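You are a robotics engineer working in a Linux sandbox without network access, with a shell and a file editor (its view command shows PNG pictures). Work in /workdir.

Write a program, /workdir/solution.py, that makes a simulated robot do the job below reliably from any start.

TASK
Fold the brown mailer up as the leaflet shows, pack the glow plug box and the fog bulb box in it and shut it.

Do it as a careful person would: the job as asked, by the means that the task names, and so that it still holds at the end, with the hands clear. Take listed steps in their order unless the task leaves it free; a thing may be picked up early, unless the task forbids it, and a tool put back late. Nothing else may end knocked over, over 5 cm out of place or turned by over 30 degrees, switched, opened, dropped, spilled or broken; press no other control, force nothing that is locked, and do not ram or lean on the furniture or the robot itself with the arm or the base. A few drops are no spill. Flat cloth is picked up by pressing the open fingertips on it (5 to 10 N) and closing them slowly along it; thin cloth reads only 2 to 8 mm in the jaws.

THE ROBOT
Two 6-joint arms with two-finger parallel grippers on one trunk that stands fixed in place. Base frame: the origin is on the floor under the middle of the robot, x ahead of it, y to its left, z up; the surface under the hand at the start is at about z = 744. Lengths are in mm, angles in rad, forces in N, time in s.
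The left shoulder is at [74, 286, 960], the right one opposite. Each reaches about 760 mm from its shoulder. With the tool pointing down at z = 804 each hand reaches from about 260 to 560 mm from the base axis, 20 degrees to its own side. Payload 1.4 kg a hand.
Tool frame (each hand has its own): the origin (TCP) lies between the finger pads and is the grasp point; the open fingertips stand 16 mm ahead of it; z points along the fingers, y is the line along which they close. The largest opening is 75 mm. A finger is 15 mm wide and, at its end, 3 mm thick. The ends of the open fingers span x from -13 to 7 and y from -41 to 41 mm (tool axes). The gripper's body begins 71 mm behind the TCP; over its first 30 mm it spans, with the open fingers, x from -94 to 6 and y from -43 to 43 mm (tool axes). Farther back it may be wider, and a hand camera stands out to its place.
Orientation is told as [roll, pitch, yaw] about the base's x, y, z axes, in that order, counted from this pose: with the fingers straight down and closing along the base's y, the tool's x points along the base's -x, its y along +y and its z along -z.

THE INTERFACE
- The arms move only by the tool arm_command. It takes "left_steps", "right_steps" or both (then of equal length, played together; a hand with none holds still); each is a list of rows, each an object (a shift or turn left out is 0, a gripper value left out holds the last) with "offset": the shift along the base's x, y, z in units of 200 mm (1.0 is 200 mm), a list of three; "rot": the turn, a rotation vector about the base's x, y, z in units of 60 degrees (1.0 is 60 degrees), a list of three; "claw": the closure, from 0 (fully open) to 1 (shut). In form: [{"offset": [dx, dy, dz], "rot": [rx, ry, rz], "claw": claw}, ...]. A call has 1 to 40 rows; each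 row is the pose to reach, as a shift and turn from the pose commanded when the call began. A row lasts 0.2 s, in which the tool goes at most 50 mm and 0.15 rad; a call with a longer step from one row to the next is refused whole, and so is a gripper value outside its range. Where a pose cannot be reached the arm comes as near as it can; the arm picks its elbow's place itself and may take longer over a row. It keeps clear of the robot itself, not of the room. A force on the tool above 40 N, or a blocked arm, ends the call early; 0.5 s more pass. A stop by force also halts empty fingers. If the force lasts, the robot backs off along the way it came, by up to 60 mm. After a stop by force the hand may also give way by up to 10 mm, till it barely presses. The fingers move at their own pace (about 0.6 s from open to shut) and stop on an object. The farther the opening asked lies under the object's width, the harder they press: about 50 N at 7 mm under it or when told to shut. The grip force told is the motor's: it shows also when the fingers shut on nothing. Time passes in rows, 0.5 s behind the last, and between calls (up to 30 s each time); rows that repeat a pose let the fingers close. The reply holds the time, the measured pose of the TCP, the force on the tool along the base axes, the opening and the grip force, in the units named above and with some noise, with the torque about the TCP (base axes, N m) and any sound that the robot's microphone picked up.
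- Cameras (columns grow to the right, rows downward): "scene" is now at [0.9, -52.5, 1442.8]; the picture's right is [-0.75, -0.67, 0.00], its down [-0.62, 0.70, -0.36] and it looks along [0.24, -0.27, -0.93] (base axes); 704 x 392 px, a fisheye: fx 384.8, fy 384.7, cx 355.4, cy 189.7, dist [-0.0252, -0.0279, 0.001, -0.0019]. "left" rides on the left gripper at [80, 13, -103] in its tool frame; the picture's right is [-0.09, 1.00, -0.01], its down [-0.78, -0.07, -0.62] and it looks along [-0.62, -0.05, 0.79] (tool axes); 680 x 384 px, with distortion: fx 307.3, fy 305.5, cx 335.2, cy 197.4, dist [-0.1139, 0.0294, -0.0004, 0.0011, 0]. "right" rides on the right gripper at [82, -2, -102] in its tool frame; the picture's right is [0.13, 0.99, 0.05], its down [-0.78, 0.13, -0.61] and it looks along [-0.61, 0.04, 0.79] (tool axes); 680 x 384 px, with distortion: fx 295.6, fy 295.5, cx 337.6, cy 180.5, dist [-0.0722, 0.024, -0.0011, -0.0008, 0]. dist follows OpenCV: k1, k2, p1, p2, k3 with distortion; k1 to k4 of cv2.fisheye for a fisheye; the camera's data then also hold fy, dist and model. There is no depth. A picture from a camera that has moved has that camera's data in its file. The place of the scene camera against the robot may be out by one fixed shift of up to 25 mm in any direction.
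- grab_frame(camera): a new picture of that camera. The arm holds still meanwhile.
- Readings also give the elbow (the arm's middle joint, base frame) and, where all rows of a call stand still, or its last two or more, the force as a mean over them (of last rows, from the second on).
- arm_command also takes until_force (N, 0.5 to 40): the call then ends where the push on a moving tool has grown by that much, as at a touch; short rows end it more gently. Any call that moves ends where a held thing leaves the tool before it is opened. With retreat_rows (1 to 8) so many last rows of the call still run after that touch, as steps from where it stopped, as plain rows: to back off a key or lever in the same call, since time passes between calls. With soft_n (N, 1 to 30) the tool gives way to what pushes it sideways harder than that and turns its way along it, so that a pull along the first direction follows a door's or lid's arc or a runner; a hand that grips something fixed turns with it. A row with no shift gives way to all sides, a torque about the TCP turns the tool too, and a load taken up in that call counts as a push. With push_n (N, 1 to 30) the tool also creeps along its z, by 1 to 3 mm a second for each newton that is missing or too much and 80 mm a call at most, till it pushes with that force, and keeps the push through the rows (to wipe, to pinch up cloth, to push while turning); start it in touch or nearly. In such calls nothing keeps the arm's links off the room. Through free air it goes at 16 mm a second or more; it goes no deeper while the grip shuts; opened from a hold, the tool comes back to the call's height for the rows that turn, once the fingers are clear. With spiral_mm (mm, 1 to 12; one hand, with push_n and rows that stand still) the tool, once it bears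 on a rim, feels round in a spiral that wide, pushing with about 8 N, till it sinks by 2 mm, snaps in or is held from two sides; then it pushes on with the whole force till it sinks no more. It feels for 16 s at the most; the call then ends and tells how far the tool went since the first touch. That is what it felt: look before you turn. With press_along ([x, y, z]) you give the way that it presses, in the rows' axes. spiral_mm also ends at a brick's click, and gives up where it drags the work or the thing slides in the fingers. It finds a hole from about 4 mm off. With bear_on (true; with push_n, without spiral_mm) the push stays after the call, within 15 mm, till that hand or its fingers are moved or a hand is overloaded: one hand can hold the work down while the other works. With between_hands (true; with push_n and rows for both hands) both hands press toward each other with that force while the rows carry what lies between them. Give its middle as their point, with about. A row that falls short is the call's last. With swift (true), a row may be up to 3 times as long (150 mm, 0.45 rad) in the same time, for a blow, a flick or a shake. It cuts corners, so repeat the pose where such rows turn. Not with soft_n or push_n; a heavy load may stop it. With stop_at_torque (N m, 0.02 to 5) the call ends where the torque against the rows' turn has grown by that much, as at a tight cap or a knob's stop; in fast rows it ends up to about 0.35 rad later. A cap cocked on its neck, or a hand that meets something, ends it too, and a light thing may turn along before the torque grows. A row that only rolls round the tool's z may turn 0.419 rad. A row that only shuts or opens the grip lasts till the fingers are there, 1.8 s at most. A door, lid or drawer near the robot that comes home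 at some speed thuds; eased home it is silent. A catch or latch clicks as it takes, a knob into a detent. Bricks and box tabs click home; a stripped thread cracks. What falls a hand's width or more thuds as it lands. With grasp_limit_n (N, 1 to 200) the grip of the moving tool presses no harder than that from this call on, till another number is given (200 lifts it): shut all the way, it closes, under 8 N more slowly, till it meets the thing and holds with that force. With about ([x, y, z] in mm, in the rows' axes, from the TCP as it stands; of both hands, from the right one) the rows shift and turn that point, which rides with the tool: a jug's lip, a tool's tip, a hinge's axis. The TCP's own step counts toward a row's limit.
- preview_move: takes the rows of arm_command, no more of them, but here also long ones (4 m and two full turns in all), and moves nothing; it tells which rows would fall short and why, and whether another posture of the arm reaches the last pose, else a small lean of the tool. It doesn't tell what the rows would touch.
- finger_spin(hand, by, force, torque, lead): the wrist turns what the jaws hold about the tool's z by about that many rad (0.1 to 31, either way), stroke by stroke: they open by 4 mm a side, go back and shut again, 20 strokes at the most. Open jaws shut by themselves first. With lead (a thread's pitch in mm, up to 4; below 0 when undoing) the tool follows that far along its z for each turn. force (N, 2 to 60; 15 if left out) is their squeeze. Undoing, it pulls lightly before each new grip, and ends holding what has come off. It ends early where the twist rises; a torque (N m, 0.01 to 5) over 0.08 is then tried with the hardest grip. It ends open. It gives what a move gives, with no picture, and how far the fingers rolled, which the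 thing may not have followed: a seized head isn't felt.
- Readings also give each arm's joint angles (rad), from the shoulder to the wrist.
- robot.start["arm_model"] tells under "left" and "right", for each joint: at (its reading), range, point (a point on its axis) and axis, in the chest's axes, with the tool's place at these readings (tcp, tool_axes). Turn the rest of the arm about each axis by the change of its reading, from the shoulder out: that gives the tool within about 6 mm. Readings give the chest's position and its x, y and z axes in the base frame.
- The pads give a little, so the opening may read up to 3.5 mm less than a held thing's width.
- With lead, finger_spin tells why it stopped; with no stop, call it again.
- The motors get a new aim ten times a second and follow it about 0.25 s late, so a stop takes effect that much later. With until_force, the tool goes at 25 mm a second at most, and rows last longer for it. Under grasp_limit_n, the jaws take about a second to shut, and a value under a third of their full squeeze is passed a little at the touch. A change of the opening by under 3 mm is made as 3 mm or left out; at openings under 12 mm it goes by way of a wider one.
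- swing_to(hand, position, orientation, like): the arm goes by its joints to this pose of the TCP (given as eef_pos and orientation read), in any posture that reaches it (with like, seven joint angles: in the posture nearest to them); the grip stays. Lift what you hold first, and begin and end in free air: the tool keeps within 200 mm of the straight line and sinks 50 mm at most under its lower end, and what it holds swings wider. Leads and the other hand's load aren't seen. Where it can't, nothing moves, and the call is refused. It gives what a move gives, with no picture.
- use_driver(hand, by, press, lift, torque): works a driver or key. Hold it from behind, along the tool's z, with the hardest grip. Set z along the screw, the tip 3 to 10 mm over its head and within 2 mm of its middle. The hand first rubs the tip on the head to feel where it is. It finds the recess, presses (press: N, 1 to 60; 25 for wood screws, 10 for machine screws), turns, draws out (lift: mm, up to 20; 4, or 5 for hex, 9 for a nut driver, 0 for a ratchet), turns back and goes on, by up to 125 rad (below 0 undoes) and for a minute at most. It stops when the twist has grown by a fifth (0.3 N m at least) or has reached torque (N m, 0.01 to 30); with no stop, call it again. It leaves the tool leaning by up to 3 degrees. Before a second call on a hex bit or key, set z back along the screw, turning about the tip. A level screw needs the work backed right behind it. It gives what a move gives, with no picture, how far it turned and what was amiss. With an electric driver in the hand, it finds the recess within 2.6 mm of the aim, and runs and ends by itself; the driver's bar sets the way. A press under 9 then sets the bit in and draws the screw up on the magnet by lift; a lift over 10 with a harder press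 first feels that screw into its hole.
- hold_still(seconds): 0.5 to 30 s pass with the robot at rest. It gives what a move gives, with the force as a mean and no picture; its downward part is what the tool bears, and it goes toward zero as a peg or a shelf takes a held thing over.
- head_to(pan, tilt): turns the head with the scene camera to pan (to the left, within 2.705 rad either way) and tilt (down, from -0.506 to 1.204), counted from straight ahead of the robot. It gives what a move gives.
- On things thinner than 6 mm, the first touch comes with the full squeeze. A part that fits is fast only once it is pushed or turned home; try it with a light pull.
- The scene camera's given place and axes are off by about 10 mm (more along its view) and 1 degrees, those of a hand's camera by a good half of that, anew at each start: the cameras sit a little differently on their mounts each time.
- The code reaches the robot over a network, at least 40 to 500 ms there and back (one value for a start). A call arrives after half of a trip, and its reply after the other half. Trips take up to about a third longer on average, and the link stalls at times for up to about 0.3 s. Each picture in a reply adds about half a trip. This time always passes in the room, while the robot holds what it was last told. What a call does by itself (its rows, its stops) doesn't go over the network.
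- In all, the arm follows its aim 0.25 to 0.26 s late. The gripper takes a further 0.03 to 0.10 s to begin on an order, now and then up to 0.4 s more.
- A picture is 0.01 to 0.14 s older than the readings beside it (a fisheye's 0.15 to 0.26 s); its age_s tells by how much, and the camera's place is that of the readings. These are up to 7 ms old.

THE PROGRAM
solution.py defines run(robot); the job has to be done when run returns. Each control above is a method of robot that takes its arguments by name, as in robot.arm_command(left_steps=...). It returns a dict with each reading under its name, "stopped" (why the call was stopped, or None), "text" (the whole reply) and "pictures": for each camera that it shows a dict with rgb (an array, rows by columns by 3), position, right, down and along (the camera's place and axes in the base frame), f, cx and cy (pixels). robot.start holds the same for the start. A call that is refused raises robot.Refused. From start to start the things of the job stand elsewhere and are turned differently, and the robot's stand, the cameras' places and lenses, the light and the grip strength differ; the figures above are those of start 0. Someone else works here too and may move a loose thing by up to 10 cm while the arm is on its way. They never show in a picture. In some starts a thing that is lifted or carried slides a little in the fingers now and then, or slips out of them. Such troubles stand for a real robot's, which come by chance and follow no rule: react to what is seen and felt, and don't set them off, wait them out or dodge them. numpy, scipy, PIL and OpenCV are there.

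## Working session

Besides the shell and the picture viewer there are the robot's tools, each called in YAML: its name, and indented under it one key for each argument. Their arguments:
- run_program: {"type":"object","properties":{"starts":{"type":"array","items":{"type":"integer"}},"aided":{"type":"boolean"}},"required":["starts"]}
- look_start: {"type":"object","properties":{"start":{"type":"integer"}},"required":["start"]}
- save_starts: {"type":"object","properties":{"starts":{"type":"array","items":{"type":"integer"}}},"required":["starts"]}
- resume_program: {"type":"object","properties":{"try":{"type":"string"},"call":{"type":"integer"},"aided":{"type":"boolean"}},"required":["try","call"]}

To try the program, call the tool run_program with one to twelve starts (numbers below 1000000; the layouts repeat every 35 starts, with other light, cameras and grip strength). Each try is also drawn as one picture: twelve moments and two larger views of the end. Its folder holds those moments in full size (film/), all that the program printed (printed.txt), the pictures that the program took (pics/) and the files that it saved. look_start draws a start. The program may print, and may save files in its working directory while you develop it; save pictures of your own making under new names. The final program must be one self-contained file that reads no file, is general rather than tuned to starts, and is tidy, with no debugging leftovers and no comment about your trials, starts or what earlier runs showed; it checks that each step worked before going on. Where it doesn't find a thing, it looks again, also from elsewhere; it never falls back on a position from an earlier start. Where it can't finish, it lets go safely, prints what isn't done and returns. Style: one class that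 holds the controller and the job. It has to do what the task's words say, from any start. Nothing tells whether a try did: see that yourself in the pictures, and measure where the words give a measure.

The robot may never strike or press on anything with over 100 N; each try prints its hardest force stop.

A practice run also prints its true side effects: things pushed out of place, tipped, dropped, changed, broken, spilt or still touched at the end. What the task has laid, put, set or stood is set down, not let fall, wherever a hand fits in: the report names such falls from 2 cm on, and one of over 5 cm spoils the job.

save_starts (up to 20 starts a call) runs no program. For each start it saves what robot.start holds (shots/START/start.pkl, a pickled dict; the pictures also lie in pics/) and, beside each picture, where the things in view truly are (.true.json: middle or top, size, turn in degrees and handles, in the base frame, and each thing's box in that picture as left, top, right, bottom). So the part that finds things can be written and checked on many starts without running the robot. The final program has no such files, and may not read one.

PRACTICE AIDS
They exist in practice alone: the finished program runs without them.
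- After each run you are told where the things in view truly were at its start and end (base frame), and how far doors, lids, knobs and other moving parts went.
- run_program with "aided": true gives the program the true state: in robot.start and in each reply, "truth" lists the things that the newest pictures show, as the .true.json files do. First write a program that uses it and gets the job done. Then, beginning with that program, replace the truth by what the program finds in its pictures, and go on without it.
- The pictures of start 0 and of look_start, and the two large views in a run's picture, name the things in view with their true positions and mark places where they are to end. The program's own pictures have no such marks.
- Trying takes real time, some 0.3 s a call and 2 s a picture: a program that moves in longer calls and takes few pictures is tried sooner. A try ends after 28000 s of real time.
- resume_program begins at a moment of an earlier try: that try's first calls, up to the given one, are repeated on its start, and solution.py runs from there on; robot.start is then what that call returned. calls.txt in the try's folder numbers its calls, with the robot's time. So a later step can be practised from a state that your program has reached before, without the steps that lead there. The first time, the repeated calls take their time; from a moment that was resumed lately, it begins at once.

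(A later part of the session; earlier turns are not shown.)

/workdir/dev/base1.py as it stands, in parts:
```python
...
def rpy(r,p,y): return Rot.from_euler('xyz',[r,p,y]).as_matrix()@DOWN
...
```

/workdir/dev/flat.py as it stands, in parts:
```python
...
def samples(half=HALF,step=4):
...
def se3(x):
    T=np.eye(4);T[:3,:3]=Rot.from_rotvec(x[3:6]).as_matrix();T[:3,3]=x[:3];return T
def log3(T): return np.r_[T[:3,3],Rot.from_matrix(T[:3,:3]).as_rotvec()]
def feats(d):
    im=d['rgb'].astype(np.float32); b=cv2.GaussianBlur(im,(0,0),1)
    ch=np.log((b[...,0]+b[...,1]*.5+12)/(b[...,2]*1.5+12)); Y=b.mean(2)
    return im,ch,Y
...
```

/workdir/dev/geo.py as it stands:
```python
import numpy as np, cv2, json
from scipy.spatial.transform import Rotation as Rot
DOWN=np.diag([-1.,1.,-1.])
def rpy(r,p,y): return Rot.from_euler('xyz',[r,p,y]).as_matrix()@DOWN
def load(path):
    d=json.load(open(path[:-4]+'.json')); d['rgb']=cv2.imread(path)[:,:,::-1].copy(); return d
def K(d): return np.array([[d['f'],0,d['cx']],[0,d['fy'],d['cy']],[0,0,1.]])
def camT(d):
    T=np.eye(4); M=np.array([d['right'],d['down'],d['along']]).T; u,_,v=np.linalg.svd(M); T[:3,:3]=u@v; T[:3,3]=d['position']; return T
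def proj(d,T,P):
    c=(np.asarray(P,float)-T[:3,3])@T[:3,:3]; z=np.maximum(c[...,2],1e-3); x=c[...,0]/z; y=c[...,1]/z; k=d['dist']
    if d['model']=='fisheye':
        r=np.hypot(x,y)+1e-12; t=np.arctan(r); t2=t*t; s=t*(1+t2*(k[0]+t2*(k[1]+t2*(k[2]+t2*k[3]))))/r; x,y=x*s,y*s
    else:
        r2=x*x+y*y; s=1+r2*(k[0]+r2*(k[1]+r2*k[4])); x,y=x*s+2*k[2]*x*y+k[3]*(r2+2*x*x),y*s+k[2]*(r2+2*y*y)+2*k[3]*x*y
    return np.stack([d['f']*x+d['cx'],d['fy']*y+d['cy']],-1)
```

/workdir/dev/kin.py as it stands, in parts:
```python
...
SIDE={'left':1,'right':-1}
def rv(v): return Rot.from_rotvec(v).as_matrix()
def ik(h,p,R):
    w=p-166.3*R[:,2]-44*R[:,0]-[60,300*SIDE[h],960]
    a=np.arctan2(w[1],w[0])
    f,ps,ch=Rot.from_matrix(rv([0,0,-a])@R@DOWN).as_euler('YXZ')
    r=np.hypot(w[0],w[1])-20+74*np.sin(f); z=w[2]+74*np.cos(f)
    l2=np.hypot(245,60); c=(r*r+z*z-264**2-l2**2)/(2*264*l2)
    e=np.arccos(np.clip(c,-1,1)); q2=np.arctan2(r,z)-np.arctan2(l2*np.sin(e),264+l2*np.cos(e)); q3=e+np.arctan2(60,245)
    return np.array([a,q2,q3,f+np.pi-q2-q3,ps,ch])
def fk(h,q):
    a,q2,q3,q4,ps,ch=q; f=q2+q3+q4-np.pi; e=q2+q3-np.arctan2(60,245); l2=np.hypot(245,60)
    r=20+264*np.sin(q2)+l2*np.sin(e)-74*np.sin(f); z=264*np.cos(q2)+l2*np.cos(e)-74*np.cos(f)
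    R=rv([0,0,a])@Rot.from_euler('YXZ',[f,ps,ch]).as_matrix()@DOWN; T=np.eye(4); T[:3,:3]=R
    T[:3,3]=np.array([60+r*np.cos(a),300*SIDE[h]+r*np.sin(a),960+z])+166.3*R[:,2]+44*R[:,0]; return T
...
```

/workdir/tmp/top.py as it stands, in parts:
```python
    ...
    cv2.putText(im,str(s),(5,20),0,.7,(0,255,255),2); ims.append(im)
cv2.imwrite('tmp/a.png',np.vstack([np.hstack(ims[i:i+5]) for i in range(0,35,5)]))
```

```bash
cd /workdir && cat > dev/kin2.py <<'E'
from kin import *
import sys
out=pickle.load(open('tmp/fits.pkl','rb'))
for st,(B,L) in out.items():
    for h in SIDE:
        D=[];qp=None
        for n,c,d,s,f in L:
            if c!=h: continue
            T=np.eye(4);T[:3,:3]=rpy(*s[h+'_orientation']);T[:3,3]=s[h+'_eef_pos']; q=ik(h,T[:3,3],T[:3,:3])
            D.append([q,np.linalg.inv(T)@camT(d),B@f['T'],camT(d),np.zeros(6) if qp is None else np.tanh((q-qp)/.02)]);qp=q
        M=se3(np.median([log3(d[1]) for d in D],0))
        if st==10: print(np.array([log3(np.linalg.inv(M)@d[1]) for d in D]).std(0)*[1,1,1,57,57,57])
        tipc=np.linalg.inv(M)@[0,0,16,1]
        for mode in (0,1,2,3):
            sc=np.r_[5,5,5,[.06]*3,5,5,5,[.015]*3,[.01]*6,[.005]*6,[.04]*6]
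            def res(x,raw=0):
                o=[];t=[]
                for q,_,Tw,Tc,sg in D:
                    T0=Tc@np.linalg.inv(M); q=ik(h,T0[:3,3],T0[:3,:3]); dq=np.zeros(6)
                    if mode>0: dq+=x[12:18]
                    if mode>1: dq+=x[18:24]*sg
                    T1=fk(h,q+dq)
                    if mode>2: T1[:3,:3]=fk(h,q+dq+x[24:30])[:3,:3]
                    T1[:3,3]+=x[:3]; T1[:3,:3]=rv(x[3:6])@T1[:3,:3]
                    Tm=T1@M@se3(x[6:12]); e=log3(np.linalg.inv(Tw)@Tm)
                    t.append(np.r_[(Tm@tipc-Tw@tipc)[:3],np.degrees(e[3:])]); o.append(t[-1]/[.5,.5,.5,.15,.15,.15])
                return np.array(t) if raw else np.r_[np.ravel(o),x/sc]
            x=least_squares(res,np.zeros(30),x_scale=sc).x; t=res(x,1)
            print(st,h[0],mode,'b',x[:3].round(1),np.degrees(x[3:6]).round(1),'m',x[6:9].round(1),np.degrees(x[9:12]).round(1),'rms',np.sqrt((t**2).mean(0)),np.degrees(x[6+6*mode:12+6*mode]).round(1+(mode==2)) if mode else '')
E
python3 dev/kin2.py
```

```text
[0.2  0.21 0.16 0.06 0.05 0.04]
10 l 0 b [ 0.4 -1.1  0.3] [-0.8  0.   0.7] m [ 9.8  0.9 -1.7] [ 0.3 -3.2  3.5] rms [0.53 1.04 0.88 0.19 0.16 0.19] 
10 l 1 b [ 0.2 -1.9  0.4] [-0.1 -0.7 -0.1] m [ 6.5  0.7 -1.3] [ 0.3 -2.   2.1] rms [0.45 0.84 0.51 0.07 0.11 0.15] [ 0.5  0.3 -0.4  0.6 -1.  -1.5]
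10 l 2 b [-1.  -2.1  0.1] [ 0.  -0.6 -0.2] m [ 6.6  1.  -1.6] [ 0.3 -1.9  2.1] rms [0.41 0.61 0.51 0.07 0.09 0.11] [-0.1  -0.05 -0.03 -0.03  0.01 -0.11]
10 l 3 b [-1.3 -2.   0.2] [-0.  -0.8 -0.1] m [ 3.7  0.7 -1.6] [ 0.2 -0.3  0.2] rms [0.41 0.61 0.53 0.07 0.08 0.1 ] [-0.   0.1  0.1  0.1 -0.1 -3.8]
[0.25 0.24 0.16 0.09 0.05 0.06]
10 r 0 b [-1.1  2.  -2.6] [ 1.4 -2.7 -0.4] m [  1.4   2.  -15.8] [-0.2 -1.7  1.5] rms [0.91 1.77 1.91 0.28 0.33 0.45] 
10 r 1 b [-9.7 -2.5  1.1] [ 0.  -0.6 -0.1] m [  0.4  -0.9 -13.4] [-0.1 -1.4  1.1] rms [0.48 0.88 0.5  0.13 0.14 0.15] [-0.2 -0.1  0.2 -2.6  0.6 -0.7]
10 r 2 b [-11.   -2.3   1.1] [-0.1 -0.5  0. ] m [  0.3  -0.7 -13.6] [-0.2 -1.4  1.1] rms [0.34 0.59 0.4  0.12 0.14 0.07] [-0.15 -0.05 -0.04 -0.02 -0.09 -0.07]
10 r 3 b [-10.9  -2.3   1.1] [-0.1 -0.5  0.1] m [ -1.4  -0.8 -13.8] [-0.1 -0.5  0.1] rms [0.34 0.59 0.4  0.12 0.14 0.07] [ 0.  -0.  -0.  -0.   0.  -2.1]
9 l 0 b [-2.2  0.8 -1.8] [-1.2 -2.   0.4] m [-2.9  6.1  7.6] [ 0.1  0.7 -2. ] rms [0.8  1.36 1.4  0.27 0.28 0.26] 
9 l 1 b [-8.2  3.2  1.6] [ 0.  -0.9 -0.2] m [-1.7  4.2  9.6] [ 0.1  0.4 -1.6] rms [0.5  0.92 0.61 0.13 0.12 0.14] [ 0.3  0.   0.1 -1.8 -0.7  0.8]
9 l 2 b [-9.2  3.3  1. ] [ 0.1 -0.8 -0.2] m [-1.6  4.3  9.5] [ 0.1  0.4 -1.6] rms [0.47 0.81 0.58 0.1  0.11 0.1 ] [-0.1  -0.01  0.   -0.06 -0.04 -0.06]
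9 l 3 b [-9.   3.1  1.1] [ 0.3 -0.8 -0.2] m [-0.6  4.3  9.3] [ 0.1 -0.3 -0.5] rms [0.48 0.81 0.6  0.1  0.1  0.11] [-0.1 -0.1 -0.1 -0.1 -0.3  2. ]
9 r 0 b [-0.4 -1.   0.2] [-2.5 -1.4  1.9] m [ 4.1  3.4 -4.7] [-0.4 -0.8  1.2] rms [1.57 1.17 1.5  0.39 0.4  0.25] 
9 r 1 b [ 1.2  1.6 -0.3] [-0.3 -0.5  0.3] m [ 3.   4.2 -6.2] [-0.4  0.1  0.4] rms [0.72 0.72 0.73 0.13 0.15 0.14] [ 0.8 -0.3  0.6 -0.3 -2.5 -0.2]
9 r 2 b [-0.2  2.2  0.4] [-0.3 -0.3  0.5] m [ 2.8  4.4 -6.3] [-0.5  0.1  0.3] rms [0.56 0.6  0.52 0.11 0.14 0.08] [-0.12 -0.1  -0.08 -0.06 -0.07 -0.11]
9 r 3 b [-0.1  2.1  0.3] [-0.3 -0.2  0.3] m [ 2.4  4.4 -6.3] [-0.5  0.2  0.1] rms [0.57 0.59 0.53 0.11 0.14 0.08] [ 0.2 -0.  -0.  -0.  -0.1 -0.4]
7 l 0 b [-0.9  0.7  0.1] [-0.3 -1.   0.3] m [-2.8 -1.3  3.6] [ 0.4 -1.   1.4] rms [0.64 0.88 0.92 0.15 0.12 0.14] 
7 l 1 b [-1.9  0.3  0.8] [-0.1 -0.8  0.1] m [-3.7 -1.5  4. ] [ 0.4 -0.7  1.1] rms [0.63 0.83 0.83 0.15 0.12 0.14] [ 0.2 -0.1  0.3 -0.5 -0.1 -0.4]
7 l 2 b [-3.   0.   0.7] [ 0.  -0.7 -0. ] m [-3.6 -1.4  3.8] [ 0.4 -0.7  1.1] rms [0.58 0.65 0.81 0.16 0.13 0.08] [-0.09 -0.04 -0.03 -0.07 -0.03 -0.11]
7 l 3 b [-3.5  0.2  0.8] [-0.1 -1.   0. ] m [-4.6 -1.6  3.9] [ 0.4 -0.2  0.4] rms [0.57 0.66 0.79 0.16 0.12 0.08] [ 0.   0.2  0.2  0.2  0.  -1.4]
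7 r 0 b [-0.2 -2.4  0.4] [ 0.4 -0.  -0.4] m [-7.8  0.2 -0.3] [-0.6  0.6 -0.1] rms [0.49 1.26 0.75 0.22 0.22 0.19] 
7 r 1 b [ 2.  -0.4  0.9] [-0.1 -0.9  0.4] m [-7.5  0.9 -0.8] [-0.5  0.2  0.3] rms [0.5  0.79 0.61 0.13 0.15 0.15] [-0.5  0.   0.4  0.2  0.9  0.2]
7 r 2 b [ 0.8 -0.1  1.1] [-0.2 -0.8  0.5] m [-7.7  1.1 -1.1] [-0.5  0.1  0.3] rms [0.4  0.63 0.48 0.13 0.15 0.09] [-0.11 -0.08 -0.05 -0.04 -0.03 -0.07]
7 r 3 b [ 0.3 -0.1  1.3] [-0.2 -1.1  0.4] m [-7.4  1.  -1. ] [-0.6  0.   0.4] rms [0.39 0.66 0.41 0.13 0.13 0.09] [0.2 0.2 0.2 0.2 0.3 0.1]
16 l 0 b [1.1 6.8 2.3] [-0.4  2.4  1.1] m [ 1.6 -2.   2.3] [-0.3 -0.6 -0.4] rms [1.23 2.46 1.99 0.33 0.44 0.38] 
16 l 1 b [11.2  3.  -0.7] [ 0.1 -0.4  0.1] m [ 1.8  1.2 -0.7] [-0.3 -0.2 -0.7] rms [0.69 0.74 0.71 0.11 0.13 0.15] [ 0.5 -0.   0.6  1.9 -1.5  0.1]
16 l 2 b [10.3  2.3  0.2] [ 0.  -0.3 -0.1] m [ 1.9  1.4 -0.8] [-0.3 -0.1 -0.7] rms [0.54 0.71 0.61 0.11 0.13 0.1 ] [-0.05 -0.11 -0.08 -0.05  0.02 -0.08]
16 l 3 b [10.2  2.   0.4] [ 0.2 -0.5 -0.1] m [ 2.1  1.4 -0.8] [-0.3 -0.3 -0.4] rms [0.55 0.71 0.6  0.1  0.13 0.09] [-0.   0.1  0.1  0.1 -0.6  0.5]
16 r 0 b [-0.8  0.3 -0.4] [-0.7 -0.9  0.7] m [-11.9   2.7  -7.8] [-0.7  1.9 -1.6] rms [0.67 0.89 0.75 0.18 0.22 0.17] 
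16 r 1 b [-0.6  2.6  0.8] [-0.1 -0.5  0.4] m [-10.    3.1  -8.1] [-0.7  1.5 -1. ] rms [0.53 0.78 0.52 0.16 0.16 0.15] [-0.  -0.2  0.6 -0.6 -0.7  1.1]
16 r 2 b [-1.8  2.8  0.8] [-0.2 -0.4  0.6] m [-10.2   3.3  -8.3] [-0.7  1.5 -1. ] rms [0.42 0.63 0.48 0.14 0.15 0.09] [-0.12 -0.05 -0.04 -0.03 -0.06 -0.11]
16 r 3 b [-1.9  2.7  0.9] [-0.1 -0.5  0.3] m [-8.2  3.2 -8.5] [-0.6  0.4  0.4] rms [0.42 0.64 0.47 0.15 0.15 0.09] [ 0.1  0.1  0.1  0.1 -0.1  2.6]
```

```bash
cd /workdir
cat > tmp/ortho.py <<'E'
import sys; sys.path.insert(0,'dev')
from flat import *
out=pickle.load(open('tmp/fits.pkl','rb'))
S=4; xs=np.arange(-120,275,1/S); ys=np.arange(-5,220,1/S); X,Y=np.meshgrid(xs,ys)
acc=np.zeros(X.shape); W=np.zeros(X.shape)
for st,(B,L) in out.items():
  for n,c,d,s,f in L:
    if c=='scene' or f['rms']>.3: continue
    im,ch,Yy=feats(d); g=im[...,0]; ref=np.percentile(g[ch>np.percentile(ch,85)],50)
    dark=cv2.dilate(cv2.morphologyEx((Yy<.35*ref).astype(np.uint8),cv2.MORPH_OPEN,np.ones((13,13))),np.ones((19,19)))
    for sg in (1,-1):
        P=np.stack([X,Y*sg,X*0+3],-1); u=proj(d,f['T'],P).astype(np.float32); cam=(P-f['T'][:3,3])@f['T'][:3,:3]
        v=cv2.remap(g/ref,u[...,0],u[...,1],cv2.INTER_LINEAR); ok=cv2.remap(1-dark,u[...,0],u[...,1],cv2.INTER_NEAREST)*(np.hypot(cam[...,0],cam[...,1])<1.4*cam[...,2])
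        dd=np.linalg.norm(cam,axis=-1); w=ok*(f['T'][2,3]/dd**2*100)**4
        acc+=w*v;W+=w
o=cv2.cvtColor(np.uint8(np.clip(acc/(W+1e-12)*220,0,255)),cv2.COLOR_GRAY2BGR); np.save('tmp/ortho.npy',o)
for x in range(-120,275,10): cv2.line(o,((x+120)*S,0),((x+120)*S,8),(255,0,0)); cv2.putText(o,str(x),((x+120)*S-10,20),0,.35,(255,0,0))
for y in range(0,220,10): cv2.line(o,(0,(y+5)*S),(8,(y+5)*S),(255,0,0)); cv2.putText(o,str(y),(10,(y+5)*S+3),0,.35,(255,0,0))
P,N,I=samples(step=3)
for p in P: cv2.circle(o,(int(round((p[0]+120)*S)),int(round((p[1]+5)*S))),1,(0,0,255),-1)
cv2.imwrite('tmp/a.png',o)
E
python3 tmp/ortho.py
```

```text
(no output)
```

View /workdir/tmp/a.png

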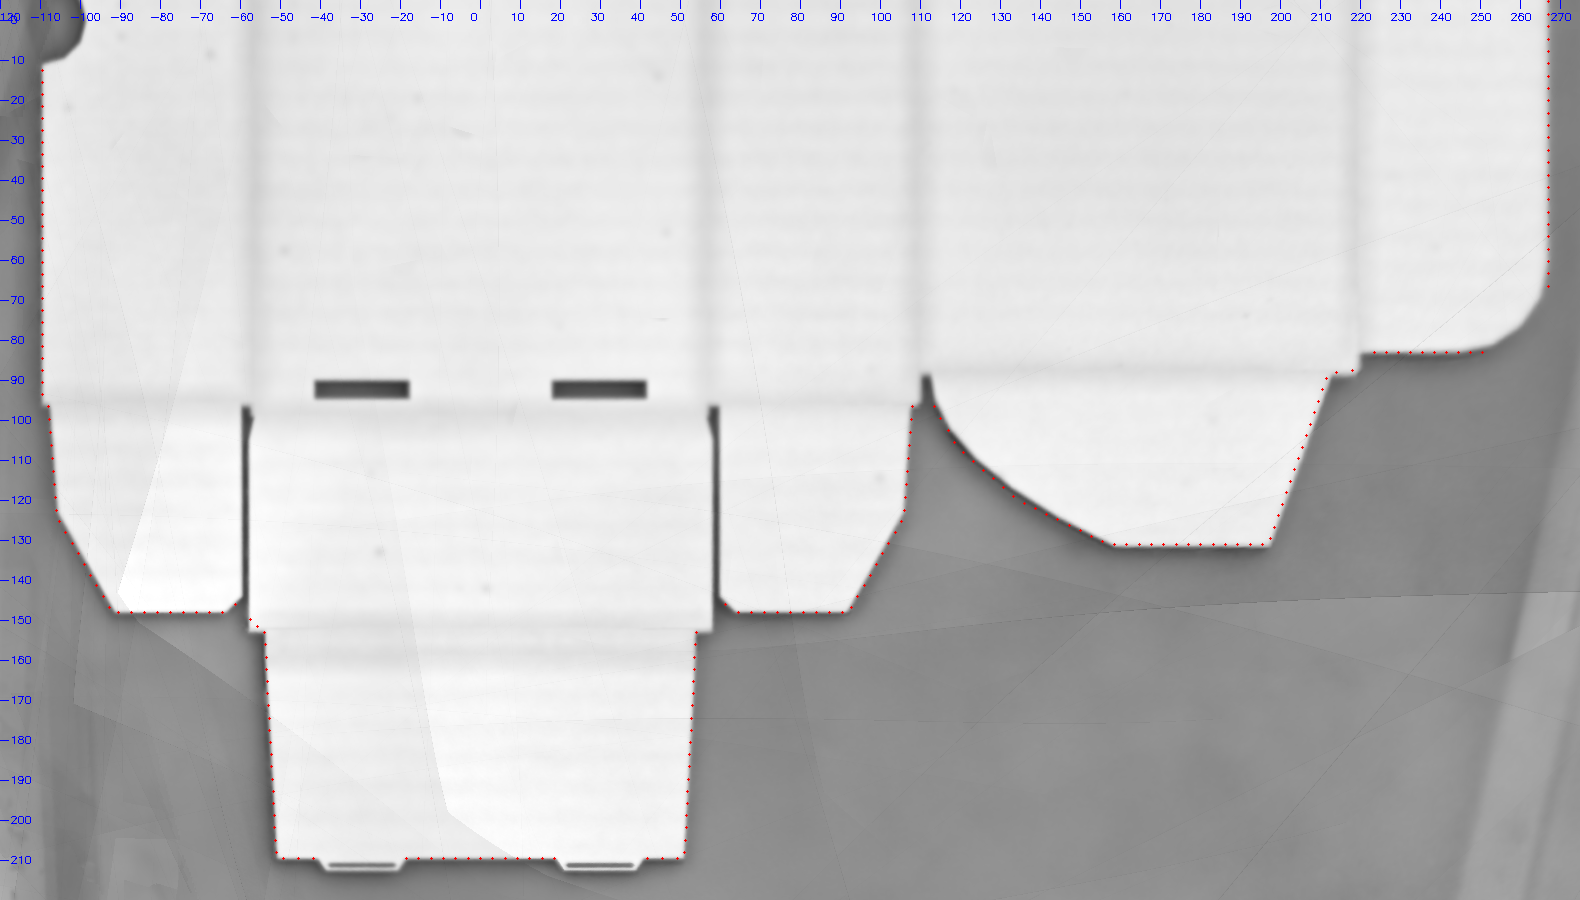

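```bash
cd /workdir && cat > tmp/tips.py <<'E'
import sys; sys.path.insert(0,'dev')
from flat import *
out=pickle.load(open('tmp/fits.pkl','rb'))
rows=[]
for st in (10,9,16):
  B,L=out[st]; row=[]
  for n,c,d,s,f in L:
    if n not in (7,8,16,17): continue
    T=np.eye(4);T[:3,:3]=rpy(*s[c+'_orientation']);T[:3,3]=s[c+'_eef_pos']; M=np.linalg.inv(T)@camT(d)
    for y in ((-39,39) if n<10 else (0,)):
        u=proj(d,M,[6,y,16]); cr=cv2.getRectSubPix(d['rgb'],(80,80),tuple(map(float,u))); cr=np.uint8((cr/255.)**.6*255)
        cr=cv2.resize(cr,None,fx=3,fy=3,interpolation=cv2.INTER_CUBIC); cv2.circle(cr,(120,120),2,(255,0,0)); row.append(cr[::-1,::-1,::-1])
  rows.append(np.hstack(row))
cv2.imwrite('tmp/a.png',np.vstack(rows))
E
python3 tmp/tips.py
```

```text
(no output)
```

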